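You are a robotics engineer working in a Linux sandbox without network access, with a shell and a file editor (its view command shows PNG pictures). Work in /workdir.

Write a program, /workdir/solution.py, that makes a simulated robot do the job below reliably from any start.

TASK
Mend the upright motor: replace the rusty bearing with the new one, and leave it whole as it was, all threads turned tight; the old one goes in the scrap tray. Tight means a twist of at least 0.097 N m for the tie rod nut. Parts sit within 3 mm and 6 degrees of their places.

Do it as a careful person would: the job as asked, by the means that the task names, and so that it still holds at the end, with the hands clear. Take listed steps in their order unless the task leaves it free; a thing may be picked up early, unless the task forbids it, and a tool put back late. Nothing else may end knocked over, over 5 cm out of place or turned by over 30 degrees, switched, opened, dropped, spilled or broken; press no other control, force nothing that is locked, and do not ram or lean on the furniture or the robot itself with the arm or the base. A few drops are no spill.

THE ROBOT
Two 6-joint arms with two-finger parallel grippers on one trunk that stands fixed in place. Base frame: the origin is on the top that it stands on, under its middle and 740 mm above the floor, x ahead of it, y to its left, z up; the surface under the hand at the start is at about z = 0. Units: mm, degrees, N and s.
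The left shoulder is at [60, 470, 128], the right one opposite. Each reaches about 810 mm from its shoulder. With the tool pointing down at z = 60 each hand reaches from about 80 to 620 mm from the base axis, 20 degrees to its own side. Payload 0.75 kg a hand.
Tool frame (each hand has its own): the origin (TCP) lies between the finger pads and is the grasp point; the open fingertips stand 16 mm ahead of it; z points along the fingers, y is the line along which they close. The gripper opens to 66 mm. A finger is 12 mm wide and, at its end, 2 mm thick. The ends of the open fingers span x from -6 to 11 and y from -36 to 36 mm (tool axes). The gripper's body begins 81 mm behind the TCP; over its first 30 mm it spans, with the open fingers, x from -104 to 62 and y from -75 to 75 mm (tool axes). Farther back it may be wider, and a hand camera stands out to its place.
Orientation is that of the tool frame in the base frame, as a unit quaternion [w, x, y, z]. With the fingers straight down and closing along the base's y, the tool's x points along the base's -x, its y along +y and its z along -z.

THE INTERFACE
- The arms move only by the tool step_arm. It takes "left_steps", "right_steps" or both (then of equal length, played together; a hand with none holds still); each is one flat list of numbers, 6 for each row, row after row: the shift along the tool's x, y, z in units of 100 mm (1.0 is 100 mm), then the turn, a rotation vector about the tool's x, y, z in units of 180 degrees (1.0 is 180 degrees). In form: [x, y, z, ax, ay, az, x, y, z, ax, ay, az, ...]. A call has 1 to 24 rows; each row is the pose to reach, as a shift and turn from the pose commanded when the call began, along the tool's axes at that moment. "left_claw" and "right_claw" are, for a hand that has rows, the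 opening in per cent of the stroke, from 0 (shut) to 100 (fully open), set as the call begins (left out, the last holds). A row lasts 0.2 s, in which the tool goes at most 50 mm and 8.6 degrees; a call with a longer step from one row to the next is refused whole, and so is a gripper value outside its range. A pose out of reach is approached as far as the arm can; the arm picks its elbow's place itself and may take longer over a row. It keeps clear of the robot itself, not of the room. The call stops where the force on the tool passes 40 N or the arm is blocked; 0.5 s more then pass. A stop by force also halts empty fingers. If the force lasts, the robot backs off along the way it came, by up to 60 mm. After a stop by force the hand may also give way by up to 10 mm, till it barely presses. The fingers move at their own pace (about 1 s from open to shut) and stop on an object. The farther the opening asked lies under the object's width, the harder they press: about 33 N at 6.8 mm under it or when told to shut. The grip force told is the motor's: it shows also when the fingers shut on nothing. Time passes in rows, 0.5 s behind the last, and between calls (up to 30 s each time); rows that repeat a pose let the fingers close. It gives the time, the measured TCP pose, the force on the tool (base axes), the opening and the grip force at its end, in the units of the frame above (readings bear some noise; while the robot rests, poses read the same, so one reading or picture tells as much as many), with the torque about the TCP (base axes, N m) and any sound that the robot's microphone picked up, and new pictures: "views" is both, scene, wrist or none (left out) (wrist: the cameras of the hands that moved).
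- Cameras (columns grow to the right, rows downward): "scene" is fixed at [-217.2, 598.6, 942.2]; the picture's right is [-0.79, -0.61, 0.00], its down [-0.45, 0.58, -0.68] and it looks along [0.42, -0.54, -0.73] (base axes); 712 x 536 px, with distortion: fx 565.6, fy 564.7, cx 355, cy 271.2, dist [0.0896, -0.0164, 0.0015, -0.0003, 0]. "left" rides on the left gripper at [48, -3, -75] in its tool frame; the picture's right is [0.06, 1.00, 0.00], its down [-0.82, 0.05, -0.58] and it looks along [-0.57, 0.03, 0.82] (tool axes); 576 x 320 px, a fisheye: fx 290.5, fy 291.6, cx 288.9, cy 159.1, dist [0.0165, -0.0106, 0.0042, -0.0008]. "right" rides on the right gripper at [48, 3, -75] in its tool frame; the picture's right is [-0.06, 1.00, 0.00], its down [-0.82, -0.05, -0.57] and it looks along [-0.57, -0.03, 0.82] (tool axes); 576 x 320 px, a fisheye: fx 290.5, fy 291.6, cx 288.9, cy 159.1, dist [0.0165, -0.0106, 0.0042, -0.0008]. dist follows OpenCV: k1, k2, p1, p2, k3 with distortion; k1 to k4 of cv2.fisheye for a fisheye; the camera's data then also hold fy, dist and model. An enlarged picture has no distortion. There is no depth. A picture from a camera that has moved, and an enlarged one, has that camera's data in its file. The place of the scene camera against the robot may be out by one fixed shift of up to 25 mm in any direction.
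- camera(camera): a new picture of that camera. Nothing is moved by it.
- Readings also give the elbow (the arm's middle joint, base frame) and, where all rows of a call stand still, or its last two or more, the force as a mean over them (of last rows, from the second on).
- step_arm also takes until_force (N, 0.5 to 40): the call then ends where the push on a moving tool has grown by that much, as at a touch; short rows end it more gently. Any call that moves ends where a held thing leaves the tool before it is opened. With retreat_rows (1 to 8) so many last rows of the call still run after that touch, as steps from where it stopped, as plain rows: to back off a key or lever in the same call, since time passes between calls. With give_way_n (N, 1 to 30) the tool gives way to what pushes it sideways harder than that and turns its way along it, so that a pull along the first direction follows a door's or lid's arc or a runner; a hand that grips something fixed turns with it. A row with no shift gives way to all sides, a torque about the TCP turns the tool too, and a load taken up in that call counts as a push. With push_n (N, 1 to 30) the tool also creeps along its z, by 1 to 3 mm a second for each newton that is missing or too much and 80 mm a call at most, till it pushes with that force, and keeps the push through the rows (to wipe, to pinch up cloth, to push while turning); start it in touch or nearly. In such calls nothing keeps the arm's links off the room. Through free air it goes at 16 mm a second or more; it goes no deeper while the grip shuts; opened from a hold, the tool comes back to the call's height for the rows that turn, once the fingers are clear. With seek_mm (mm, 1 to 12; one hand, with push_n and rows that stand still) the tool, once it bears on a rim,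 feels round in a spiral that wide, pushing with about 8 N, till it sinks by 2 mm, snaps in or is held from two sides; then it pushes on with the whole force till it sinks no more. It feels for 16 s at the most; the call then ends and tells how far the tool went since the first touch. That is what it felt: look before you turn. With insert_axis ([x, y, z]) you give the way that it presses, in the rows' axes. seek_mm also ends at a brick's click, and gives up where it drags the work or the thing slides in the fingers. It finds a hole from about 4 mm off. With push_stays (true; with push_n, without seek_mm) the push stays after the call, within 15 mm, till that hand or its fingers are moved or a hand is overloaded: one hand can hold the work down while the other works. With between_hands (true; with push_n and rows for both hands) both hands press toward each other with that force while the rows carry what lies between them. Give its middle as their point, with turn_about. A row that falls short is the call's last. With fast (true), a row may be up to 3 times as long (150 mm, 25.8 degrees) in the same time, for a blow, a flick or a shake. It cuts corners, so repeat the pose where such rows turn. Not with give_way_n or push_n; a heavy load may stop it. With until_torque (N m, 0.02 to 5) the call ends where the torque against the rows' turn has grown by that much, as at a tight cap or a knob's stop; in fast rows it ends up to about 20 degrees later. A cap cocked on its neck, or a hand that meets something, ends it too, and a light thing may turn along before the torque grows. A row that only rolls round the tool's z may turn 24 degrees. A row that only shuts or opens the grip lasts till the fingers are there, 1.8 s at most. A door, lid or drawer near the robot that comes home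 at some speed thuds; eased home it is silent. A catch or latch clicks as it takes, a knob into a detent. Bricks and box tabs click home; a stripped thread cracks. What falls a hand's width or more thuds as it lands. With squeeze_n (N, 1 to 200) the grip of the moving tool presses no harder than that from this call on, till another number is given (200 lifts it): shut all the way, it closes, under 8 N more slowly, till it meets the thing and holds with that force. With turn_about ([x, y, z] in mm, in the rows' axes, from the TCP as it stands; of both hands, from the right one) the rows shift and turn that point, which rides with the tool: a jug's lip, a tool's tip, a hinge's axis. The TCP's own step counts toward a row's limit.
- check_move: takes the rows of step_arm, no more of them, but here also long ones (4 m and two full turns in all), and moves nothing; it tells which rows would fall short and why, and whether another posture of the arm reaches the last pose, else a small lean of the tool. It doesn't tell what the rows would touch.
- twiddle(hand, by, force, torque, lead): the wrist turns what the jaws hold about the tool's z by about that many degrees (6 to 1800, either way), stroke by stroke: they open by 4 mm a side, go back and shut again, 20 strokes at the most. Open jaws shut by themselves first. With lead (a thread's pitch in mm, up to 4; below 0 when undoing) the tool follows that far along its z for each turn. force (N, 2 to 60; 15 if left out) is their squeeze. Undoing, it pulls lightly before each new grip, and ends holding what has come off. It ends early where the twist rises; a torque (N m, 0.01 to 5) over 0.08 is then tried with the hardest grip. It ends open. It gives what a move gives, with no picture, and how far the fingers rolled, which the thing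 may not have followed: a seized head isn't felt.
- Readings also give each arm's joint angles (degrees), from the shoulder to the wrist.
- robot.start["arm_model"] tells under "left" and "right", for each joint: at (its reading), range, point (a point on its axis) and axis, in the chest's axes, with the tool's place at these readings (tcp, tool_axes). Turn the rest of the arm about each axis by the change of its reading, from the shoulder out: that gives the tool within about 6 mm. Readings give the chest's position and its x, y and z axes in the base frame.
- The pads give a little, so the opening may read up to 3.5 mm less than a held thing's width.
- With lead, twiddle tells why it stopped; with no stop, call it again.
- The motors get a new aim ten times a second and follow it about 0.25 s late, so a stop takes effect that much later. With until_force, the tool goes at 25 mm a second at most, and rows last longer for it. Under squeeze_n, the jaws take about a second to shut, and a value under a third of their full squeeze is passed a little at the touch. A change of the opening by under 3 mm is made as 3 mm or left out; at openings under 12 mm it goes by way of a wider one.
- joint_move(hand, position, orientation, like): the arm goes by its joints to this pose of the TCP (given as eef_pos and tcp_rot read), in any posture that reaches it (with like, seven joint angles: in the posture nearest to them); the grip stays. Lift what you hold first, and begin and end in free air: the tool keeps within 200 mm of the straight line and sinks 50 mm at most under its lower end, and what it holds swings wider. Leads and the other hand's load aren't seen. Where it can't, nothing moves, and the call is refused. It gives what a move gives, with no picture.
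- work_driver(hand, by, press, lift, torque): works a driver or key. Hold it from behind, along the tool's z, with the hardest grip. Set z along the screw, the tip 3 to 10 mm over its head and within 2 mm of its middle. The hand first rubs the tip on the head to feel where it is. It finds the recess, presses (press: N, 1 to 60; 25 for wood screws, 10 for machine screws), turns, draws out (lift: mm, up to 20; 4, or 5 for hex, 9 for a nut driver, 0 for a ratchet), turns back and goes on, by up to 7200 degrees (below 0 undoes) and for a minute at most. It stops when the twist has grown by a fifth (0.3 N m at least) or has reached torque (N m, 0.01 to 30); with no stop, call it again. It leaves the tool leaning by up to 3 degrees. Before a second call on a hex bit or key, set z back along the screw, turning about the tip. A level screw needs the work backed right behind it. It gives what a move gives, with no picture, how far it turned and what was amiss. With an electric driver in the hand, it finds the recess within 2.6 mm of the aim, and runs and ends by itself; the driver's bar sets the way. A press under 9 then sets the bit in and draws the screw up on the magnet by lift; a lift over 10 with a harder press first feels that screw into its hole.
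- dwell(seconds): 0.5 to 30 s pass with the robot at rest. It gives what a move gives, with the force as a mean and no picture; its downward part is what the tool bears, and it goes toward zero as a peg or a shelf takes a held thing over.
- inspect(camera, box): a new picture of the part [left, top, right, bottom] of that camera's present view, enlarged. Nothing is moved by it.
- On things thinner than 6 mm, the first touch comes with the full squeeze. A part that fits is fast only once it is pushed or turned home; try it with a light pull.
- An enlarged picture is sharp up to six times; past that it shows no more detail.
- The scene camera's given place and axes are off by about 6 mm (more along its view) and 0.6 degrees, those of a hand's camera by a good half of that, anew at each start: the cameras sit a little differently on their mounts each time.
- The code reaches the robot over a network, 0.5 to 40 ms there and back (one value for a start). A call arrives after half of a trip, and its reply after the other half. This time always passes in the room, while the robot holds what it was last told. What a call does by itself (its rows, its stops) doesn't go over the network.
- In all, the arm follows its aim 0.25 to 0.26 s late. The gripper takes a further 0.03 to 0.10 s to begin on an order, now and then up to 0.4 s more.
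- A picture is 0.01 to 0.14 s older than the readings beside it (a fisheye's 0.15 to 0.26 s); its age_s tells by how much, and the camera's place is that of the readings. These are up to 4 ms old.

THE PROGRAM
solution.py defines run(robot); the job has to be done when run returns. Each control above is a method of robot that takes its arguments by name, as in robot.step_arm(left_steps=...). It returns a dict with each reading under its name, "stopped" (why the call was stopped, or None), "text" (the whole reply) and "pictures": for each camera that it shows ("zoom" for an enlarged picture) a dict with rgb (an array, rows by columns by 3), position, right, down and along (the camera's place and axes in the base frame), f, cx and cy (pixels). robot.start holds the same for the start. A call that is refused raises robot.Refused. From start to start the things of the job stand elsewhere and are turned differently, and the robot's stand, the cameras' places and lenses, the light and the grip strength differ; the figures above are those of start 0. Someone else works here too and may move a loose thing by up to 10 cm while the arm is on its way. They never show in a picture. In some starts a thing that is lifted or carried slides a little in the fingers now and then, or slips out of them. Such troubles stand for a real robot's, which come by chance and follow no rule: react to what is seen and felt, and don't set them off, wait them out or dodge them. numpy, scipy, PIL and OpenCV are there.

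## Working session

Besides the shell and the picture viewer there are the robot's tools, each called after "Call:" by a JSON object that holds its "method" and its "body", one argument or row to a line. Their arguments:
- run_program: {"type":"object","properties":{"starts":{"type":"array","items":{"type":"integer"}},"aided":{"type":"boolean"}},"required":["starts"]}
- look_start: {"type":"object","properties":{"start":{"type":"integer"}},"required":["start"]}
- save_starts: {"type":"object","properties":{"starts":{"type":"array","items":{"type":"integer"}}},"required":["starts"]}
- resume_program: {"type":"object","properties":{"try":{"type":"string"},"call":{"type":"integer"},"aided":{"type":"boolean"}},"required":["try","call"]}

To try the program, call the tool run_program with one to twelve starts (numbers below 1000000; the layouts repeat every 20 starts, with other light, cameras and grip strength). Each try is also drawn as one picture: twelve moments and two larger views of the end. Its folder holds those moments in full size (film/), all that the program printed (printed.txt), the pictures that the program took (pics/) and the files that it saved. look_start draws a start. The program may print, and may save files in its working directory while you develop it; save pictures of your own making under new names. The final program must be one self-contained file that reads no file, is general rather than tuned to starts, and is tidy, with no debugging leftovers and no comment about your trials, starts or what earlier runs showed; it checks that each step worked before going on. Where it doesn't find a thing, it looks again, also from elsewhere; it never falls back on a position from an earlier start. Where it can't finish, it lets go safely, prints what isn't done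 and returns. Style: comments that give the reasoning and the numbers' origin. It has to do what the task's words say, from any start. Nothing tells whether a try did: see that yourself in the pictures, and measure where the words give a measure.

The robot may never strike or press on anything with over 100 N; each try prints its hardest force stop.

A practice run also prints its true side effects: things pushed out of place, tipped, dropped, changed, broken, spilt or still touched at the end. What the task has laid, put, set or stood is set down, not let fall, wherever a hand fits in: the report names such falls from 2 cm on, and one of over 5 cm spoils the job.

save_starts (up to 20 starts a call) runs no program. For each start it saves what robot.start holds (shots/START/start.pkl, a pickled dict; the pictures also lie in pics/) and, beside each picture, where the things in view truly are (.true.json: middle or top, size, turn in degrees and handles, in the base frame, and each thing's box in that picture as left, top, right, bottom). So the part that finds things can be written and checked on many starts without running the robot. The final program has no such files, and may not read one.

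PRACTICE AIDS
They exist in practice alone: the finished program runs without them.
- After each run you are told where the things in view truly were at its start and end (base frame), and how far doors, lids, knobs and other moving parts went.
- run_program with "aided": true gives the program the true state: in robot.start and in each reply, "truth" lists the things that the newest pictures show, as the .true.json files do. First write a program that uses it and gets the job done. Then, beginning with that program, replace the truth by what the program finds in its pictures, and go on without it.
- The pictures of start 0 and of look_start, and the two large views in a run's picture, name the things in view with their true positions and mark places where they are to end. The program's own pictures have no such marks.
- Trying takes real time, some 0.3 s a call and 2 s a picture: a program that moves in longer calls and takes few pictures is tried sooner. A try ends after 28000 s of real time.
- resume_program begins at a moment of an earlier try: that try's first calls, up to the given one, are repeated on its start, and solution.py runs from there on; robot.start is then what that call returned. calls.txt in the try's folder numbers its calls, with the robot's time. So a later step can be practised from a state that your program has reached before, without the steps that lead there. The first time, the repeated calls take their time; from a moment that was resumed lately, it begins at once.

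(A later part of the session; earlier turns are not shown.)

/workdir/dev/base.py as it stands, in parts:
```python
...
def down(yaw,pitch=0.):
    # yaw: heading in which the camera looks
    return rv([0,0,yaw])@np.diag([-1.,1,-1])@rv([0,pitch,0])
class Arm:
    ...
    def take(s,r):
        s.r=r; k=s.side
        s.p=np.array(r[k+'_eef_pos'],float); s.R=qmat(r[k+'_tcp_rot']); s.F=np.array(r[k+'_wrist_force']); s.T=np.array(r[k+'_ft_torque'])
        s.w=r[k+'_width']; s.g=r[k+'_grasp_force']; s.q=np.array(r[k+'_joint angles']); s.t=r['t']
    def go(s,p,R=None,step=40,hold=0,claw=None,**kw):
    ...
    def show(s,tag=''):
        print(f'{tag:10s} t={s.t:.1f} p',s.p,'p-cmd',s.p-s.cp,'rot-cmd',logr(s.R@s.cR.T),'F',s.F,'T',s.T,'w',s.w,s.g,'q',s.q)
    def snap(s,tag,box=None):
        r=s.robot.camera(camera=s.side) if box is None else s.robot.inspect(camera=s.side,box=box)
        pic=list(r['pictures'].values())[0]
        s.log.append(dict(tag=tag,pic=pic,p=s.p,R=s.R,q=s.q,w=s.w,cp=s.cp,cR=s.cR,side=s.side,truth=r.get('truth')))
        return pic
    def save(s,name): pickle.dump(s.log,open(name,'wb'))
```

```bash
cd /workdir; head -60 runs/004_start0/printed.txt | cut -c1-220; ls runs/004_start0
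```

```text
/workdir/runs/004_start0
start      t=0.0 p [260.5 126.7 302.3] p-cmd [0. 0. 0.] rot-cmd [0. 0. 0.] F [ 0.3 -0.2  0.6] T [ 0.    0.   -0.01] w 65.9 0.0 q [ 59.7  11.1   0.   61.2   0.1 109.   59.4]
zero       t=0.7 p [260.2 127.8 302.8] p-cmd [-0.3  1.1  0.5] rot-cmd [ 0.23  0.11 -0.  ] F [-3.3  6.  -4.7] T [-0.06  0.   -0.07] w 65.9 0.1 q [ 59.7  11.1   0.   61.1   0.  109.4  59.4]
t: 0.7
left_eef_pos: [260.2, 127.8, 302.8]
left_tcp_rot: [-0.007, 0.003, 1.0, 0.012]
left_wrist_force: [-3.3, 6.0, -4.7]
left_mean force: [-2.74, 4.4, -3.48]
left_ft_torque: [-0.06, 0.0, -0.07]
left_width: 65.9
left_grasp_force: 0.1
left_joint angles: [59.7, 11.1, 0.0, 61.1, 0.0, 109.4, 59.4]
left_elbow: [118.8, 370.1, 410.9]
right_eef_pos: [275.3, -85.7, 302.3]
right_tcp_rot: [-0.006, -0.003, 1.0, -0.01]
right_wrist_force: [-2.4, -3.9, -3.5]
right_mean force: [-1.59, -2.85, -2.67]
right_ft_torque: [0.08, -0.08, -0.02]
right_width: 65.9
right_grasp_force: 0.1
right_joint angles: [60.7, 22.7, 0.0, 43.7, 0.1, 115.0, 60.3]
right_elbow: [143.1, -320.8, 382.0]
left joints allow a turn about the tool's z of: [230.0, -110.0]
chest position: [-0.0, -0.0, 128.1]
chest axes: [[1.0, 0.0, 0.0], [0.0, 1.0, 0.0], [0.0, 0.0, 1.0]]
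zero       t=1.4 p [260.2 127.8 302.8] p-cmd [-0.3  1.1  0.5] rot-cmd [ 0.23  0.11 -0.  ] F [-2.2  5.1 -4.8] T [-0.08  0.   -0.06] w 65.9 0.1 q [ 59.7  11.1   0.   61.1   0.  109.4  59.4]
claw       t=3.6 p [260.9 127.  302.5] p-cmd [0.4 0.3 0.2] rot-cmd [-0.   -0.11 -0.  ] F [ 0.3 -0.7  1.3] T [ 0.04  0.03 -0.04] w 40.0 0.0 q [ 59.7  11.1   0.   61.1  -0.1 109.1  59.4]
claw       t=5.5 p [260.9 126.5 302.4] p-cmd [ 0.4 -0.2  0.1] rot-cmd [-0.   -0.11 -0.  ] F [ 0.3 -0.9  1.4] T [ 0.03  0.09 -0.03] w 19.8 0.2 q [ 59.7  11.1   0.   61.1   0.  109.   59.4]
claw       t=7.4 p [260.4 127.4 302.6] p-cmd [-0.1  0.7  0.3] rot-cmd [ 0.11 -0.   -0.  ] F [-2.5  5.6 -4.7] T [-0.12  0.01 -0.04] w 0.0 25.8 q [ 59.7  11.2   0.   61.1   0.  109.3  59.4]
move       t=12.4 p [202.4  99.6 257.9] p-cmd [ 2.4 -0.4 -2.1] rot-cmd [ 0.36 -0.07  0.77] F [ 3.9 -8.8  4.4] T [0.06 0.   0.11] w 65.9 0.0 q [69.1  8.   0.  74.2 -0.2 98.2  9.8]
zero       t=13.2 p [202.3  99.5 257. ] p-cmd [ 2.3 -0.5 -3. ] rot-cmd [ 0.36 -0.07  0.51] F [ 4.3 -9.2  4.6] T [0.09 0.02 0.1 ] w 65.9 0.1 q [69.1  8.   0.  74.4 -0.2 97.9  9.5]
move       t=14.1 p [202.2  99.3 198.4] p-cmd [ 2.2 -0.7 -1.6] rot-cmd [ 0.35 -0.07  0.41] F [ 3.7 -7.8  2. ] T [ 0.05 -0.04  0.02] w 65.9 0.0 q [69.1  7.6  0.  86.1 -0.2 86.6  9.4]
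zero       t=14.8 p [202.2  99.1 197.7] p-cmd [ 2.2 -0.9 -2.3] rot-cmd [ 0.35 -0.07  0.41] F [ 3.6 -9.   2.6] T [ 0.06 -0.01  0.09] w 65.9 0.1 q [69.1  7.6  0.  86.2 -0.2 86.4  9.4]
move       t=15.7 p [199.1 164.2 178.8] p-cmd [-0.9 -3.8 -1.2] rot-cmd [ 0.04 -0.16 -0.  ] F [ 2.3 -6.6  2.4] T [ 0.06 -0.03  0.11] w 65.9 0.1 q [ 65.6  -3.6   0.  103.7  -0.1  79.9   5.6]
zero       t=16.4 p [198.5 165.2 178.3] p-cmd [-1.5 -2.8 -1.7] rot-cmd [ 0.04 -0.16 -0.  ] F [ 2.  -6.6  2.1] T [0.09 0.02 0.08] w 65.9 0.1 q [ 65.6  -3.8   0.  104.   -0.1  79.8   5.6]
move       t=17.9 p [198.9 166.7 178.2] p-cmd [-1.1 -1.3 -1.8] rot-cmd [ 0.24 -0.24  0.16] F [ 1.6 -4.9  0.9] T [ 0.08 -0.02  0.14] w 65.9 0.1 q [ 65.6  -3.9   0.  104.2  -0.3  79.9 -24.2]
zero       t=18.6 p [198.8 166.6 178.3] p-cmd [-1.2 -1.4 -1.7] rot-cmd [ 0.08 -0.24  0.16] F [ 2.3 -5.3  1.3] T [ 0.14 -0.01  0.11] w 65.9 0.2 q [ 65.6  -4.    0.  104.2  -0.2  79.8 -24.4]
move       t=21.6 p [198.8 167.1 178.4] p-cmd [-1.2 -0.9 -1.6] rot-cmd [ 0.11  0.   -0.57] F [ 1.5 -3.7  0.8] T [ 0.07  0.   -0.1 ] w 65.9 0.1 q [ 65.4  -4.    0.  104.2   0.   79.9  64.8]
zero       t=22.3 p [198.8 167.1 178.4] p-cmd [-1.2 -0.9 -1.6] rot-cmd [ 0.11  0.   -0.46] F [ 1.7 -3.1  0.5] T [ 0.07  0.01 -0.08] w 65.9 0.1 q [ 65.4  -4.    0.  104.2   0.   79.9  64.9]
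move       t=23.6 p [198.8  37.2 179.6] p-cmd [-1.2  5.2 -0.4] rot-cmd [0.11 0.   0.  ] F [-2.7  8.1 -2.5] T [-0.05  0.01 -0.15] w 65.9 0.0 q [72.2 19.2  0.  73.1  0.  87.7 72.2]
zero       t=24.3 p [199.   36.7 179.6] p-cmd [-1.   4.7 -0.4] rot-cmd [0. 0. 0.] F [-2.   8.9 -3.5] T [-0.07  0.02 -0.1 ] w 65.9 0.0 q [72.2 19.3  0.  73.   0.  87.7 72.2]
move       t=27.2 p [249.6  56.2 179.4] p-cmd [49.6 24.2 -0.6] rot-cmd [ 1.54 -1.22  9.49] F [ 8.  22.1 -3. ] T [-1.79  1.32  1.69] w 65.9 0.1 q [ 66.1  20.1   0.   71.9  -1.6  89.1 -14.4]
zero       t=27.9 p [249.7  56.2 179.4] p-cmd [49.7 24.2 -0.6] rot-cmd [ 1.54 -1.05  9.33] F [ 8.4 20.5 -2.7] T [-1.72  1.23  1.62] w 65.9 0.1 q [ 66.1  20.1   0.   71.9  -1.6  89.1 -14.6]
0 1        t=28.7 p [249.8  56.3 179.4] p-cmd [48.8 24.3 -0.6] rot-cmd [ 1.46 -1.14  9.17] F [ 7.7 22.9 -3.8] T [-1.7   1.16  1.58] w 65.9 0.0 q [ 66.1  20.1   0.   71.8  -1.6  89.2 -14.8]
0 2        t=29.4 p [249.8  56.2 179.3] p-cmd [47.8 24.2 -0.7] rot-cmd [ 1.54 -1.05  8.76] F [ 5.4 24.3 -5.4] T [-1.73  1.09  1.51] w 65.9 0.1 q [ 66.   20.2   0.   71.8  -1.6  89.2 -15.2]
0 3        t=30.1 p [249.9  56.2 179.3] p-cmd [46.9 24.2 -0.7] rot-cmd [ 1.54 -1.05  8.6 ] F [ 6.4 22.9 -4.9] T [-1.65  1.06  1.53] w 65.9 0.1 q [ 66.   20.2   0.   71.8  -1.6  89.2 -15.3]
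0 4        t=30.8 p [250.   56.1 179.3] p-cmd [46.  24.1 -0.7] rot-cmd [ 1.62 -1.14  8.6 ] F [ 4.5 25.4 -5.3] T [-1.84  1.09  1.49] w 65.9 0.0 q [ 66.   20.2   0.   71.7  -1.5  89.2 -15.4]
0 5        t=31.5 p [250.1  56.  179.1] p-cmd [45.1 24.  -0.9] rot-cmd [ 1.62 -1.14  8.44] F [ 5.7 25.4 -5.8] T [-1.85  1.04  1.47] w 65.9 0.1 q [ 66.   20.2   0.   71.7  -1.5  89.2 -15.5]
0 4        t=32.2 p [250.2  56.  179.1] p-cmd [46.2 24.  -0.9] rot-cmd [ 1.62 -1.14  8.44] F [ 4.4 24.7 -5.1] T [-1.79  0.96  1.39] w 65.9 0.1 q [ 66.   20.2   0.   71.7  -1.5  89.3 -15.6]
0 3        t=32.9 p [250.3  55.9 179.1] p-cmd [47.3 23.9 -0.9] rot-cmd [ 1.62 -1.14  8.44] F [ 6. 23. -4.] T [-1.67  0.93  1.36] w 65.9 0.0 q [ 66.   20.3   0.   71.6  -1.5  89.3 -15.7]
0 2        t=33.6 p [250.3  55.9 179.2] p-cmd [48.3 23.9 -0.8] rot-cmd [ 1.62 -1.14  8.44] F [ 8.  19.9 -2.2] T [-1.6   1.    1.29] w 65.9 0.1 q [ 66.   20.3   0.   71.6  -1.5  89.3 -15.7]
0 1        t=34.4 p [250.3  55.8 179.2] p-cmd [49.3 23.8 -0.8] rot-cmd [ 1.62 -1.14  8.44] F [ 9.8 16.7 -1.6] T [-1.56  1.05  1.28] w 65.9 0.0 q [ 66.   20.3   0.   71.6  -1.5  89.3 -15.7]
0 0        t=35.1 p [250.3  55.8 179.2] p-cmd [50.3 23.8 -0.8] rot-cmd [ 1.62 -1.14  8.44] F [ 8.3 18.6 -3.3] T [-1.63  1.07  1.28] w 65.9 0.0 q [ 66.   20.3   0.   71.6  -1.5  89.3 -15.7]
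0 -1       t=35.8 p [250.2  55.8 179.2] p-cmd [51.2 23.8 -0.8] rot-cmd [ 1.62 -1.14  8.44] F [ 9.7 15.4 -1. ] T [-1.61  1.11  1.2 ] w 65.9 0.0 q [ 66.   20.3   0.   71.6  -1.5  89.3 -15.7]
0 -2       t=36.5 p [250.2  55.7 179.2] p-cmd [52.2 23.7 -0.8] rot-cmd [ 1.62 -1.14  8.44] F [10.8 15.7 -1. ] T [-1.62  1.1   1.2 ] w 65.9 0.1 q [ 66.   20.3   0.   71.6  -1.5  89.3 -15.7]
0 -3       t=37.2 p [250.2  55.7 179.2] p-cmd [53.2 23.7 -0.8] rot-cmd [ 1.62 -1.14  8.44] F [12.7 13.7  0.9] T [-1.61  1.21  1.19] w 65.9 0.0 q [ 66.   20.3   0.   71.6  -1.5  89.3 -15.7]
0 0        t=37.9 p [250.1  55.7 179.2] p-cmd [50.1 23.7 -0.8] rot-cmd [ 1.62 -0.97  8.44] F [ 9.5 19.3 -3.3] T [-1.62  1.04  1.24] w 65.9 0.1 q [ 66.   20.3   0.   71.6  -1.5  89.2 -15.7]
1 1        t=38.6 p [250.1  55.6 179.2] p-cmd [50.1 22.6 -0.8] rot-cmd [ 1.62 -0.97  8.44] F [11.5 14.4 -0.5] T [-1.64  1.1   1.22] w 65.9 0.2 q [ 66.   20.3   0.   71.6  -1.5  89.2 -15.7]
1 2        t=39.3 p [250.1  55.5 179.1] p-cmd [50.1 21.5 -0.9] rot-cmd [ 1.54 -1.05  8.44] F [12.4 11.4  1.8] T [-1.52  1.14  1.23] w 65.9 0.0 q [ 66.   20.3   0.   71.6  -1.5  89.2 -15.7]
1 3        t=40.0 p [250.3  55.4 179.2] p-cmd [50.3 20.4 -0.8] rot-cmd [ 1.54 -1.05  8.44] F [13.5  7.8  2.8] T [-1.67  1.1   1.3 ] w 65.9 0.1 q [ 66.   20.3   0.   71.7  -1.5  89.1 -15.7]
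calls.txt
film
film.png
log.pkl
pics
printed.txt
solution.py
```

View /workdir/runs/004_start0/film.png

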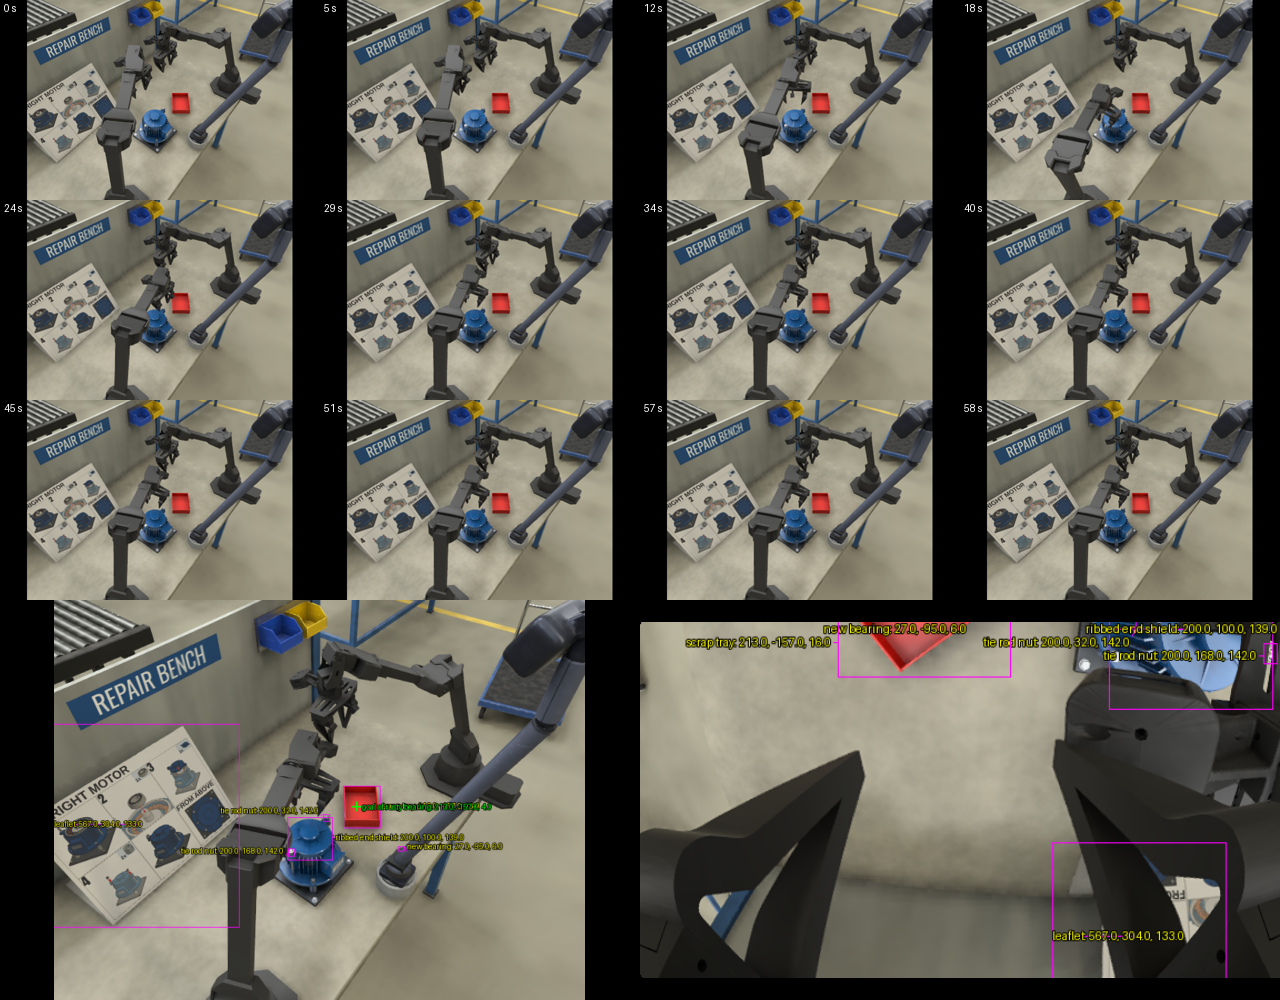

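```bash
cd /workdir; cat > dev/mos.py <<'E'
import sys,glob
from PIL import Image, ImageDraw
def mos(ims,cols,out='/workdir/pics/a.png',labels=None,scale=1):
    ims=[Image.open(i) if isinstance(i,str) else Image.fromarray(i) for i in ims]
    if scale!=1: ims=[i.resize((int(i.size[0]*scale),int(i.size[1]*scale)),Image.LANCZOS) for i in ims]
    w=max(i.size[0] for i in ims); h=max(i.size[1] for i in ims)
    M=Image.new('RGB',(w*cols,h*((len(ims)+cols-1)//cols))); d=ImageDraw.Draw(M)
    for k,im in enumerate(ims):
        M.paste(im,((k%cols)*w,(k//cols)*h))
        if labels: d.text(((k%cols)*w+3,(k//cols)*h+3),str(labels[k]),fill=(255,255,0))
    M.save(out)
if __name__=='__main__':
    fs=sys.argv[3:]; mos(fs,int(sys.argv[1]),labels=[f.split('/')[-1] for f in fs],scale=float(sys.argv[2]))
E
python3 dev/mos.py 3 1 $(ls runs/004_start0/pics/*left.png | sed -n '2p;4,12p')
cat > solution.py <<'E'
import sys; sys.path.insert(0,'/workdir/dev')
from base import *
def run(robot):
    b=Arm(robot,'right'); b.go((300,-400,320))
    a=Arm(robot,'left'); a.show('start')
    a.go((200,32,180),down(-70)); a.show('move')
    p0=a.cp.copy()
    for ax in range(3):
        for d in [1,2,3,4,6,8,6,4,3,2,1,0,-1,-2,-3,-4,0]:
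            a.go(p0+np.eye(3)[ax]*d); a.show(f'{ax} {d}')
    a.go(a.cp,hold=20); a.show('hold')
    a.take(robot.dwell(seconds=10)); a.show('dwell')
    a.go(a.cp,hold=20); a.show('hold')
E
```

```text
(no output)
```

View /workdir/pics/a.png

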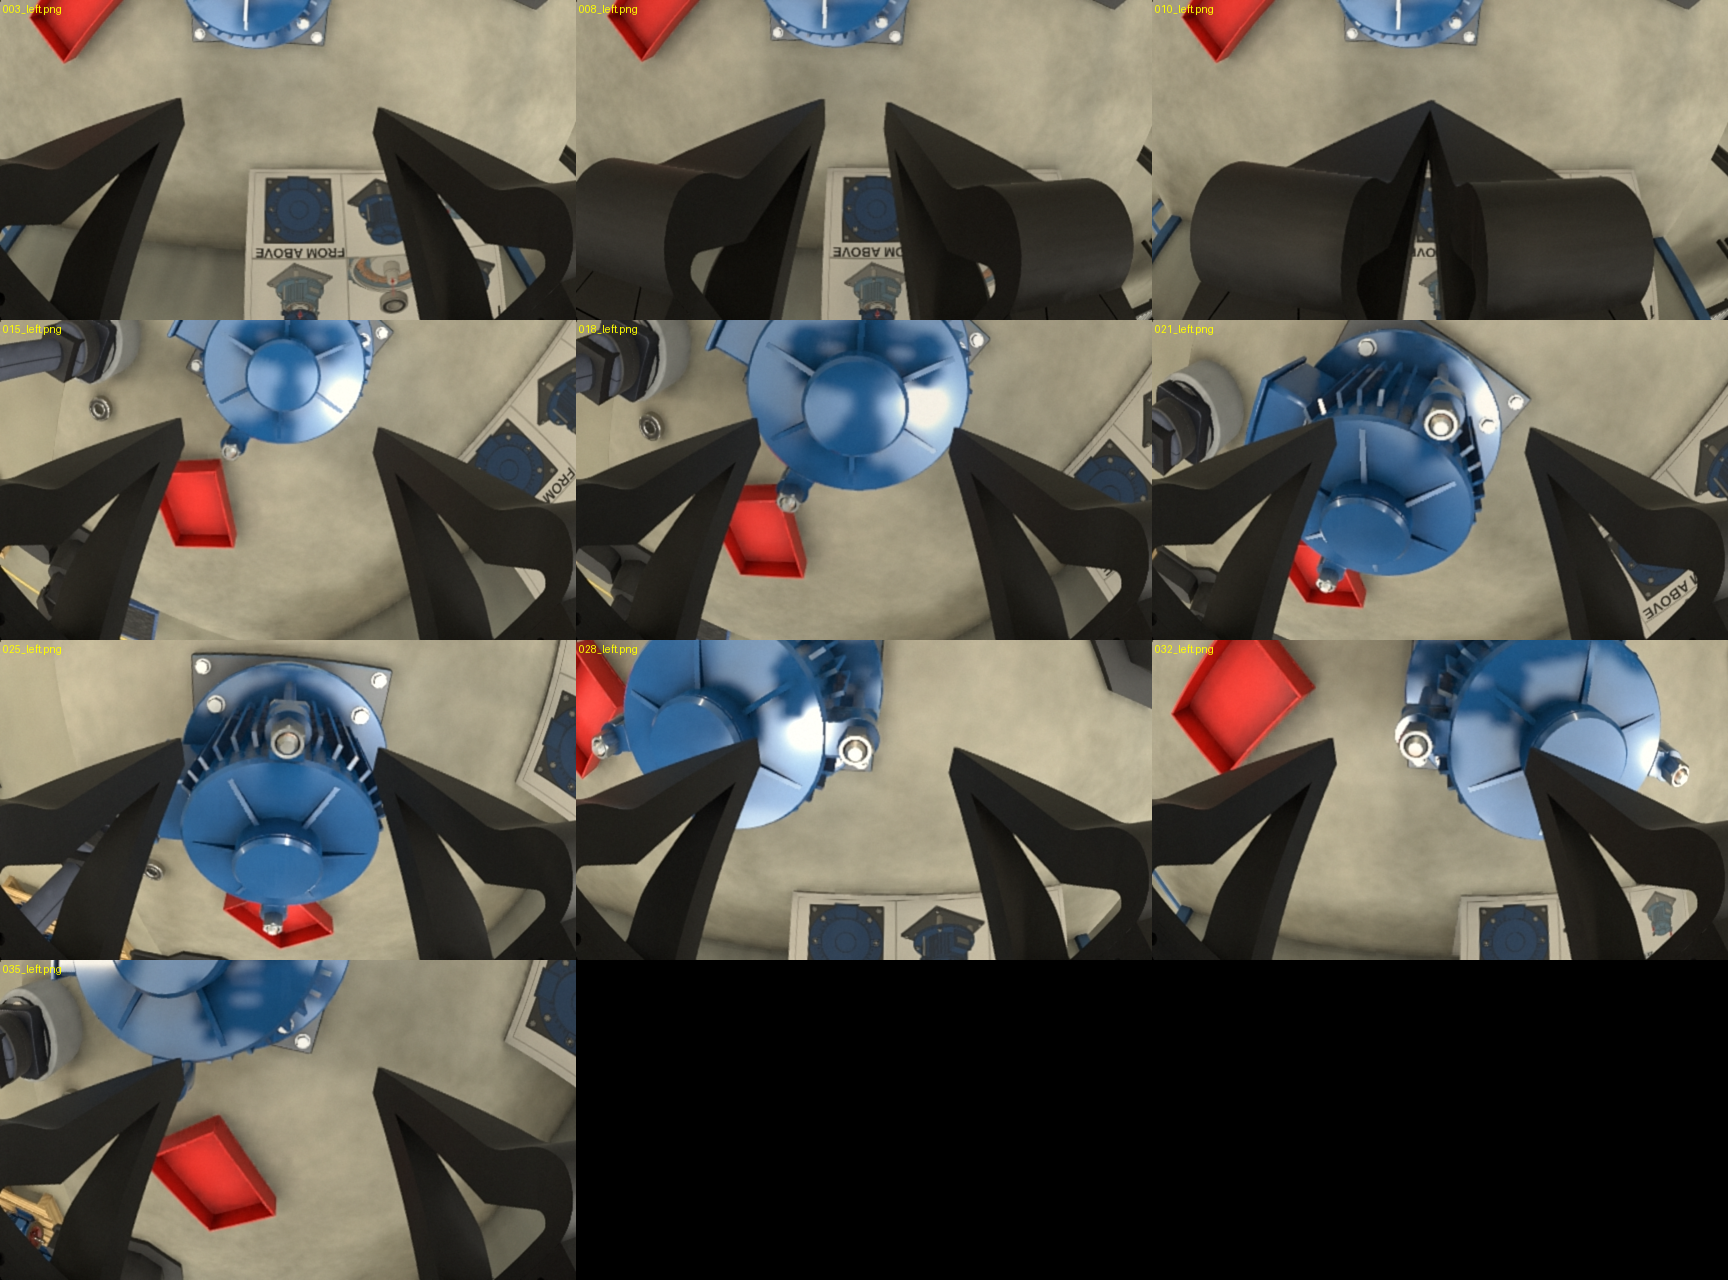

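Call:
{"method": "run_program", "body": {
  "starts": [0],
  "aided": true
}}

```text
start 0: the program ran to its end; ended at 61 s after 56 calls; force stops 0; side effects: none; picture: runs/005_start0/film.png
truly, at the start (base frame, mm): ribbed end shield middle [200.0, 100.0, 139.0], turned -90.0 degrees; new bearing middle [27.0, -95.0, 6.0], turned -101.0 degrees; tie rod nut middle [200.0, 168.0, 142.0], turned -90.0 degrees; tie rod nut middle [200.0, 32.0, 142.0], turned -90.0 degrees; scrap tray top [213.0, -157.0, 4.0], turned -52.0 degrees; scrap tray middle [213.0, -157.0, 16.0], turned -52.0 degrees; leaflet middle [567.0, 304.0, 133.0], turned -88.0 degrees
truly, at the end (base frame, mm): ribbed end shield middle [200.0, 100.0, 139.0], turned -90.0 degrees; new bearing middle [27.0, -95.0, 6.0], turned -101.0 degrees; tie rod nut middle [200.0, 168.0, 142.0], turned -90.0 degrees; tie rod nut middle [200.0, 32.0, 142.0], turned -90.0 degrees; scrap tray top [213.0, -157.0, 4.0], turned -52.0 degrees; scrap tray middle [213.0, -157.0, 16.0], turned -52.0 degrees
 32.3 180.8] p-cmd [ 0.6  0.3 -5.2] rot-cmd [0.57 0.02 0.2 ] F [ 0.7 -3.3 -0.4] T [ 0.06 -0.02  0.  ] w 65.9 0.0 q [72.2 20.8  0.  70.5 -0.1 89.4  2.4]
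2 4        t=34.3 p [200.9  31.4 180.8] p-cmd [ 0.9 -0.6 -3.2] rot-cmd [ 0.41 -0.01  0.2 ] F [ 1.3 -3.5  0.1] T [ 0.06 -0.01 -0.01] w 65.9 0.0 q [72.2 20.8  0.  70.5 -0.1 89.1  2.4]
2 3        t=35.0 p [201.3  30.8 180.7] p-cmd [ 1.3 -1.2 -2.3] rot-cmd [ 0.25 -0.04  0.2 ] F [ 1.  -6.6  1.9] T [ 0.04 -0.01  0.01] w 65.9 0.1 q [72.2 20.8  0.  70.5 -0.1 89.   2.4]
2 2        t=35.8 p [201.4  30.4 180.2] p-cmd [ 1.4 -1.6 -1.8] rot-cmd [ 0.09 -0.07  0.2 ] F [ 2.3 -8.1  2.2] T [0.12 0.   0.02] w 65.9 0.1 q [72.2 20.8  0.  70.6 -0.1 88.7  2.4]
2 1        t=36.5 p [201.6  30.  179.5] p-cmd [ 1.6 -2.  -1.5] rot-cmd [ 0.09 -0.07  0.2 ] F [ 2.4 -7.1  2.8] T [0.09 0.02 0.  ] w 65.9 0.0 q [72.2 20.8  0.  70.8 -0.1 88.4  2.4]
2 0        t=37.2 p [201.6  30.1 179.4] p-cmd [ 1.6 -1.9 -0.6] rot-cmd [ 0.09 -0.07  0.2 ] F [ 2.8 -7.1  2.9] T [0.08 0.01 0.03] w 65.9 0.1 q [72.2 20.8  0.  70.8 -0.1 88.4  2.4]
2 -1       t=37.9 p [201.2  30.8 177.2] p-cmd [ 1.2 -1.2 -1.8] rot-cmd [ 0.09 -0.07  0.2 ] F [ 3.3 -8.4  2.8] T [ 0.11  0.01 -0.01] w 65.9 0.1 q [72.2 20.8  0.  71.2 -0.1 88.1  2.3]
2 -2       t=38.6 p [201.3  30.6 176.8] p-cmd [ 1.3 -1.4 -1.2] rot-cmd [ 0.09 -0.07  0.2 ] F [ 2.7 -6.8  2.3] T [0.09 0.03 0.  ] w 65.9 0.0 q [72.2 20.8  0.  71.3 -0.1 88.   2.3]
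2 -3       t=39.3 p [201.6  30.4 176.3] p-cmd [ 1.6 -1.6 -0.7] rot-cmd [-0.07 -0.09  0.2 ] F [ 3.2 -7.4  2.9] T [ 0.08 -0.01  0.  ] w 65.9 0.0 q [72.2 20.7  0.  71.4 -0.1 87.8  2.3]
2 -4       t=40.0 p [201.6  30.3 176. ] p-cmd [ 1.6 -1.7  0. ] rot-cmd [-0.07 -0.09  0.2 ] F [ 1.5 -6.8  2.6] T [0.1  0.01 0.02] w 65.9 0.1 q [72.2 20.7  0.  71.5 -0.1 87.7  2.3]
2 0        t=40.7 p [200.8  31.9 176. ] p-cmd [ 0.8 -0.1 -4. ] rot-cmd [ 0.41 -0.01  0.2 ] F [-0.4  1.3 -1.1] T [-0.05 -0.04  0.  ] w 65.9 0.1 q [72.2 20.7  0.  71.5 -0.1 88.2  2.3]
hold       t=45.5 p [200.7  31.8 176.6] p-cmd [ 0.7 -0.2 -3.4] rot-cmd [0.32 0.06 0.2 ] F [-0.6  0.2 -0.7] T [-0.03 -0.07 -0.02] w 65.9 0.0 q [72.2 20.7  0.  71.4 -0.1 88.2  2.4]
dwell      t=56.0 p [200.9  31.6 177.6] p-cmd [ 0.9 -0.4 -2.4] rot-cmd [ 0.25 -0.04  0.11] F [ 0.2 -0.9 -0.3] T [-0.03 -0.04 -0.01] w 65.9 0.0 q [72.3 20.7  0.  71.4 -0.1 88.2  2.4]
hold       t=60.7 p [200.8  31.6 177.8] p-cmd [ 0.8 -0.4 -2.2] rot-cmd [ 0.25 -0.04  0.11] F [-0.7 -0.4 -0.8] T [-0.04 -0.02 -0.01] w 65.9 0.0 q [72.3 20.6  0.  71.4 -0.1 88.3  2.4]
```

```bash
cd /workdir; head -44 runs/005_start0/printed.txt | sed -e 's/ T \[[^]]*\]//' -e 's/ w 65.9 ...//' -e 's/ p \[[^]]*\]//' | cut -c1-150
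```

```text
start      t=0.0 p-cmd [0. 0. 0.] rot-cmd [0. 0. 0.] F [ 0.3 -0.2  0.6] q [ 59.7  11.1   0.   61.2   0.1 109.   59.4]
move       t=4.5 p-cmd [ 1.7 -0.3  6.4] rot-cmd [-0.65 -0.53  1.03] F [ 1.  -1.6  2.7] q [72.3 19.8  0.  71.  -0.4 88.5  3.2]
0 1        t=5.2 p-cmd [ 0.8 -0.4  5.1] rot-cmd [-0.71 -0.62  0.78] F [ 0.1 -1.6  3.4] q [72.3 19.9  0.  71.1 -0.4 88.2  3. ]
0 2        t=5.9 p-cmd [-0.7 -0.5  3.7] rot-cmd [-0.49 -0.5   0.36] F [-1.3  1.7  0.8] q [72.3 20.   0.  71.1 -0.3 88.2  2.6]
0 3        t=6.6 p-cmd [-2.  -0.4  2.6] rot-cmd [-0.36 -0.31  0.2 ] F [-2.1  4.9 -1.2] q [72.3 20.2  0.  71.1 -0.2 88.4  2.5]
0 4        t=7.3 p-cmd [-2.3 -0.2  2.1] rot-cmd [-0.2  -0.28  0.2 ] F [-2.4  3.1 -1.3] q [72.2 20.2  0.  71.1 -0.2 88.4  2.3]
0 6        t=8.0 p-cmd [-2.5  0.4  1.6] rot-cmd [-0.13 -0.19  0.2 ] F [-2.9  5.8 -1.2] q [71.9 20.3  0.  71.1 -0.2 88.4  2.1]
0 8        t=8.7 p-cmd [-3.3  1.1  0.7] rot-cmd [ 0.03 -0.16  0.2 ] F [-3.8  7.9 -2.5] q [71.8 20.4  0.  71.1 -0.2 88.5  1.9]
0 6        t=9.4 p-cmd [-1.   1.1  0.7] rot-cmd [ 0.03 -0.16  0.2 ] F [-2.2  4.9 -0.9] q [71.7 20.4  0.  71.1 -0.2 88.5  1.9]
0 4        t=10.1 p-cmd [1.  1.1 0.7] rot-cmd [ 0.03 -0.16  0.2 ] F [ 0.5  1.  -0.2] q [71.7 20.5  0.  71.1 -0.2 88.5  1.9]
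0 3        t=10.8 p-cmd [2.4 0.2 0.7] rot-cmd [-0.04 -0.25  0.2 ] F [ 1.9 -4.1  2.7] q [71.7 20.5  0.  71.1 -0.2 88.3  1.9]
0 2        t=11.6 p-cmd [3.4 0.1 0.6] rot-cmd [-0.2  -0.28  0.2 ] F [ 2.9 -4.4  2.5] q [71.7 20.5  0.  71.1 -0.2 88.2  1.9]
0 1        t=12.3 p-cmd [ 3.3 -0.1  0.4] rot-cmd [-0.2  -0.28  0.2 ] F [ 1.3 -3.8  2.4] q [71.9 20.5  0.  71.1 -0.2 88.2  2. ]
0 0        t=13.0 p-cmd [ 2.8 -0.4  0.5] rot-cmd [-0.04 -0.25  0.2 ] F [ 1.5 -0.4 -0.2] q [72.  20.5  0.  71.1 -0.2 88.3  2.1]
0 -1       t=13.7 p-cmd [ 3.7 -0.4  0.5] rot-cmd [-0.04 -0.25  0.2 ] F [ 1.8 -3.5  2.5] q [72.  20.5  0.  71.1 -0.2 88.3  2.1]
0 -2       t=14.4 p-cmd [ 3.4 -0.6 -0.1] rot-cmd [-0.04 -0.25  0.11] F [ 2.5 -6.6  2.7] q [72.2 20.5  0.  71.2 -0.2 88.3  2.3]
0 -3       t=15.1 p-cmd [ 3.6 -0.3 -1.1] rot-cmd [ 0.03 -0.16  0.11] F [ 3.6 -6.8  3.2] q [72.3 20.4  0.  71.4 -0.2 88.2  2.4]
0 -4       t=15.8 p-cmd [ 2.9 -0.7 -1.7] rot-cmd [ 0.03 -0.16  0.11] F [ 3.7 -7.6  2.7] q [72.5 20.4  0.  71.5 -0.2 88.1  2.5]
0 0        t=16.5 p-cmd [-1.3 -0.2 -1.7] rot-cmd [ 0.28 -0.2   0.11] F [-1.8  2.8 -1.8] q [72.5 20.4  0.  71.5 -0.2 88.2  2.5]
1 1        t=17.3 p-cmd [-1.2 -1.2 -1.6] rot-cmd [ 0.28 -0.2   0.11] F [-1.7  2.8 -1.6] q [72.5 20.4  0.  71.5 -0.2 88.3  2.5]
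1 2        t=18.0 p-cmd [-1.2 -2.2 -1.6] rot-cmd [ 0.19 -0.13  0.11] F [ 0.5 -6.   2.3] q [72.5 20.4  0.  71.5 -0.2 88.2  2.5]
1 3        t=18.7 p-cmd [-0.9 -3.2 -2.4] rot-cmd [ 0.28 -0.2   0.11] F [ 1.9 -7.4  2.4] q [72.5 20.4  0.  71.7 -0.2 88.1  2.5]
1 4        t=19.4 p-cmd [-0.9 -3.4 -3.5] rot-cmd [ 0.35 -0.1   0.11] F [  2.  -10.8   3.4] q [72.4 20.4  0.  71.9 -0.2 88.   2.5]
1 6        t=20.1 p-cmd [-0.2 -3.1 -5.1] rot-cmd [ 0.51 -0.08  0.2 ] F [  3.  -10.    2.9] q [72.3 20.1  0.  72.7 -0.2 87.8  2.4]
1 8        t=20.8 p-cmd [-0.7 -3.3 -5.3] rot-cmd [0.57 0.02 0.11] F [  2.4 -11.4   2.5] q [72.3 19.8  0.  73.3 -0.2 87.6  2.4]
1 6        t=21.5 p-cmd [-0.7 -1.2 -5.3] rot-cmd [0.57 0.02 0.11] F [ 1.4 -7.4  0.9] q [72.2 19.8  0.  73.3 -0.2 87.5  2.4]
1 4        t=22.2 p-cmd [-0.7  1.2 -5.2] rot-cmd [0.73 0.05 0.2 ] F [-2.2  5.1 -3.7] q [72.2 19.7  0.  73.3 -0.2 87.7  2.4]
1 3        t=22.9 p-cmd [-0.7  1.5 -3.9] rot-cmd [ 0.51 -0.08  0.2 ] F [-2.3  7.4 -3.2] q [72.2 19.7  0.  73.  -0.2 87.8  2.4]
1 2        t=23.7 p-cmd [-0.5  2.4 -2.5] rot-cmd [ 0.51 -0.08  0.2 ] F [-2.8  7.  -3.6] q [72.2 19.7  0.  72.8 -0.1 87.9  2.4]
1 1        t=24.4 p-cmd [-0.4  2.6 -1.8] rot-cmd [ 0.28 -0.2   0.2 ] F [-2.6  9.1 -4.3] q [72.2 19.8  0.  72.6 -0.1 87.9  2.4]
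1 0        t=25.1 p-cmd [ 0.1  2.3 -0.3] rot-cmd [ 0.19 -0.13  0.2 ] F [-3.3  9.9 -3.1] q [72.2 19.9  0.  72.1 -0.1 88.1  2.4]
1 -1       t=25.8 p-cmd [0.5 2.3 0. ] rot-cmd [ 0.19 -0.13  0.2 ] F [-3.2 10.8 -4.1] q [72.2 20.1  0.  71.6 -0.1 88.4  2.4]
1 -2       t=26.5 p-cmd [ 0.5  2.9 -0.4] rot-cmd [ 0.19 -0.13  0.2 ] F [-3.2 10.5 -3.7] q [72.2 20.3  0.  71.5 -0.1 88.4  2.4]
1 -3       t=27.2 p-cmd [ 0.7  2.6 -0.4] rot-cmd [ 0.28 -0.2   0.2 ] F [-3.4  8.6 -2.6] q [72.2 20.6  0.  71.1 -0.1 88.6  2.4]
1 -4       t=27.9 p-cmd [ 1.2  2.6 -0.4] rot-cmd [ 0.19 -0.13  0.2 ] F [-2.1 10.7 -3.1] q [72.2 20.8  0.  70.8 -0.1 88.6  2.4]
1 0        t=28.6 p-cmd [ 1.4 -2.  -1.1] rot-cmd [ 0.09 -0.07  0.2 ] F [ 1.4 -7.5  1.9] q [72.2 20.9  0.  70.7 -0.1 88.4  2.4]
2 1        t=29.4 p-cmd [ 1.3 -1.9 -2.2] rot-cmd [ 0.09 -0.07  0.2 ] F [ 2.3 -8.6  2.4] q [72.2 20.9  0.  70.8 -0.1 88.4  2.4]
2 2        t=30.1 p-cmd [ 1.2 -1.5 -3.3] rot-cmd [ 0.09 -0.07  0.2 ] F [ 2.  -7.4  1.3] q [72.2 20.8  0.  70.8 -0.1 88.5  2.4]
2 3        t=30.8 p-cmd [ 0.9 -0.7 -4. ] rot-cmd [ 0.35 -0.1   0.2 ] F [ 1.  -2.7 -0.5] q [72.2 20.8  0.  70.8 -0.1 88.8  2.4]
2 4        t=31.5 p-cmd [ 0.8 -0.3 -5. ] rot-cmd [0.57 0.02 0.2 ] F [ 1.  -3.9  0.1] q [72.2 20.8  0.  70.8 -0.1 88.9  2.4]
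2 6        t=32.2 p-cmd [ 0.3  1.1 -6.8] rot-cmd [0.89 0.07 0.2 ] F [-1.   2.2 -4.4] q [72.2 20.8  0.  70.8 -0.1 89.3  2.4]
2 8        t=32.9 p-cmd [ 0.6  0.9 -7.5] rot-cmd [0.89 0.07 0.2 ] F [-2.   4.5 -4.1] q [72.2 20.8  0.  70.6 -0.1 89.6  2.4]
2 6        t=33.6 p-cmd [ 0.6  0.3 -5.2] rot-cmd [0.57 0.02 0.2 ] F [ 0.7 -3.3 -0.4] q [72.2 20.8  0.  70.5 -0.1 89.4  2.4]
2 4        t=34.3 p-cmd [ 0.9 -0.6 -3.2] rot-cmd [ 0.41 -0.01  0.2 ] F [ 1.3 -3.5  0.1] q [72.2 20.8  0.  70.5 -0.1 89.1  2.4]
```

```bash
cd /workdir; cat > solution.py <<'E'
import sys; sys.path.insert(0,'/workdir/dev')
from base import *
def proj(pic,P):
    R=np.array([pic['right'],pic['down'],pic['along']]); c=R@(np.array(P)-pic['position'])
    if pic.get('model')=='fisheye':
        r=np.hypot(c[0],c[1]); th=np.arctan2(r,c[2]); return np.array([pic['cx'],pic['cy']])+pic['f']*th*c[:2]/r
    return np.array([pic['cx'],pic['cy']])+pic['f']*c[:2]/c[2]
def run(robot):
    b=Arm(robot,'right'); b.go((300,-400,320))
    a=Arm(robot,'left')
    M=np.array([200,100,100.])
    for yaw,pitch,dist in [(-90,0,260),(-60,-25,260),(-90,-45,260),(-120,-25,260),(-20,-15,260),(-170,-10,260),(-70,30,300)]:
        R=down(yaw,pitch)
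        # camera ray through the upper middle of the picture
        ray=R@np.array([-0.42,0,0.91]); cam=M-ray*dist; p=cam-R@np.array([48,-3,-75])
        a.go(a.cp*[1,1,0]+[0,0,290]); a.go(p*[1,1,0]+[0,0,290],R); a.go(p,R,hold=3); a.show('view')
        pic=a.snap('full'); u=proj(pic,M)
        a.snap('zoom',[int(u[0]-120),0,int(u[0]+120),240])
    a.go(a.cp*[1,1,0]+[0,0,300]); a.go((300,350,300),down(-30))
    pic=robot.start['pictures']['scene']
    for P,h in (((200,100,80),75),((200,100,135),45),((200,168,135),25)):
        u=proj(pic,P); r=robot.inspect(camera='scene',box=[int(u[0]-h),int(u[1]-h*.75),int(u[0]+h),int(u[1]+h*.75)])
        a.log.append(dict(tag='scene',pic=r['pictures']['zoom']))
    a.go((330,0,200),down(-60),claw=100)
    for c in (100,60,20):
        a.go(a.cp,hold=6,claw=c); a.snap('fing'); a.snap('fingz',[150,30,410,290])
    a.save('log.pkl')
E
```

```text
(no output)
```

Call:
{"method": "run_program", "body": {
  "starts": [0],
  "aided": true
}}

```text
start 0: the program ran to its end; ended at 43 s after 51 calls; force stops 0; side effects: none; picture: runs/006_start0/film.png
truly, at the start (base frame, mm): ribbed end shield middle [200.0, 100.0, 139.0], turned -90.0 degrees; new bearing middle [27.0, -95.0, 6.0], turned -101.0 degrees; tie rod nut middle [200.0, 168.0, 142.0], turned -90.0 degrees; tie rod nut middle [200.0, 32.0, 142.0], turned -90.0 degrees; scrap tray top [213.0, -157.0, 4.0], turned -52.0 degrees; scrap tray middle [213.0, -157.0, 16.0], turned -52.0 degrees; leaflet middle [567.0, 304.0, 133.0], turned -88.0 degrees
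truly, at the end (base frame, mm): ribbed end shield middle [200.0, 100.0, 139.0], turned -90.0 degrees; new bearing middle [27.0, -95.0, 6.0], turned -101.0 degrees; tie rod nut middle [200.0, 168.0, 142.0], turned -90.0 degrees; tie rod nut middle [200.0, 32.0, 142.0], turned -90.0 degrees; scrap tray top [213.0, -157.0, 4.0], turned -52.0 degrees; scrap tray middle [213.0, -157.0, 16.0], turned -52.0 degrees
view       t=7.1 p [205.9 160.5 261.1] p-cmd [ 2.9 -0.7 -0.5] rot-cmd [0.24 0.08 0.65] F [ 3.5 -6.6  4.5] T [ 0.08 -0.01  0.08] w 65.9 0.0 q [ 64.8  -2.9   0.   87.1   0.   96.  -24.7]
view       t=10.2 p [145.3 206.5 269.8] p-cmd [ 4.58 -2.18 49.2 ] rot-cmd [ 1.77  0.11 -2.08] F [ 2.3 -4.8  3.7] T [ 0.09  0.05 -0.09] w 65.9 0.1 q [ 76.7 -29.9   0.  113.2  -6.6  74.3  14.9]
view       t=14.2 p [208.  253.3 170.6] p-cmd [ 5.   -4.24 -0.39] rot-cmd [ 1.34  0.06 -2.39] F [ 0.3 -0.7  5.1] T [0.08 0.11 0.01] w 65.9 0.1 q [ 27.1 -32.4   0.  141.5  46.8  59.5 -86. ]
view       t=18.3 p [269.8 200.4 217.5] p-cmd [ 5.32 -5.28 -3.1 ] rot-cmd [ 1.31  0.23 -1.56] F [ 2.2 -1.4  3.2] T [-0.01  0.09  0.01] w 65.9 0.0 q [ 38.4  -6.3   0.  102.5  24.1  82.2 -86. ]
view       t=23.3 p [157.7 152.7 236.6] p-cmd [51.53 15.36 -3.65] rot-cmd [ -1.93  -0.61 -32.45] F [ 2.1 -2.7  3.8] T [ 0.08  0.07 -0.06] w 65.9 0.1 q [ 76.3 -15.4   0.  106.3  -5.9  73.5  24.9]
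view       t=29.9 p [282.7  44.3 236.2] p-cmd [ -4.81 -68.08 -12.32] rot-cmd [ -1.9    0.76 -16.4 ] F [  8.7 -13.7   6.7] T [0.04 0.11 0.08] w 65.9 0.1 q [  58.4   31.7    0.    42.7   10.3  110.5 -125. ]
view       t=33.1 p [261.3  44.7 277.1] p-cmd [ 47.72 -26.77 -33.37] rot-cmd [-28.42  20.27 -84.54] F [-0.3  0.5 -3.5] T [-0.11  0.04 -0.05] w 65.9 0.1 q [ 64.5  37.8   0.   22.8   0.7 125.7 -93.9]
```

```bash
cd /workdir; ls runs/006_start0/pics/*zoom.png; python3 dev/mos.py 3 1 $(ls runs/006_start0/pics/*zoom.png | sed -n '1,4p;8,10p;11,12p')
```

```text
runs/006_start0/pics/007_zoom.png
runs/006_start0/pics/012_zoom.png
runs/006_start0/pics/018_zoom.png
runs/006_start0/pics/024_zoom.png
runs/006_start0/pics/030_zoom.png
runs/006_start0/pics/036_zoom.png
runs/006_start0/pics/041_zoom.png
runs/006_start0/pics/045_zoom.png
runs/006_start0/pics/046_zoom.png
runs/006_start0/pics/047_zoom.png
runs/006_start0/pics/051_zoom.png
runs/006_start0/pics/055_zoom.png
runs/006_start0/pics/058_zoom.png
```

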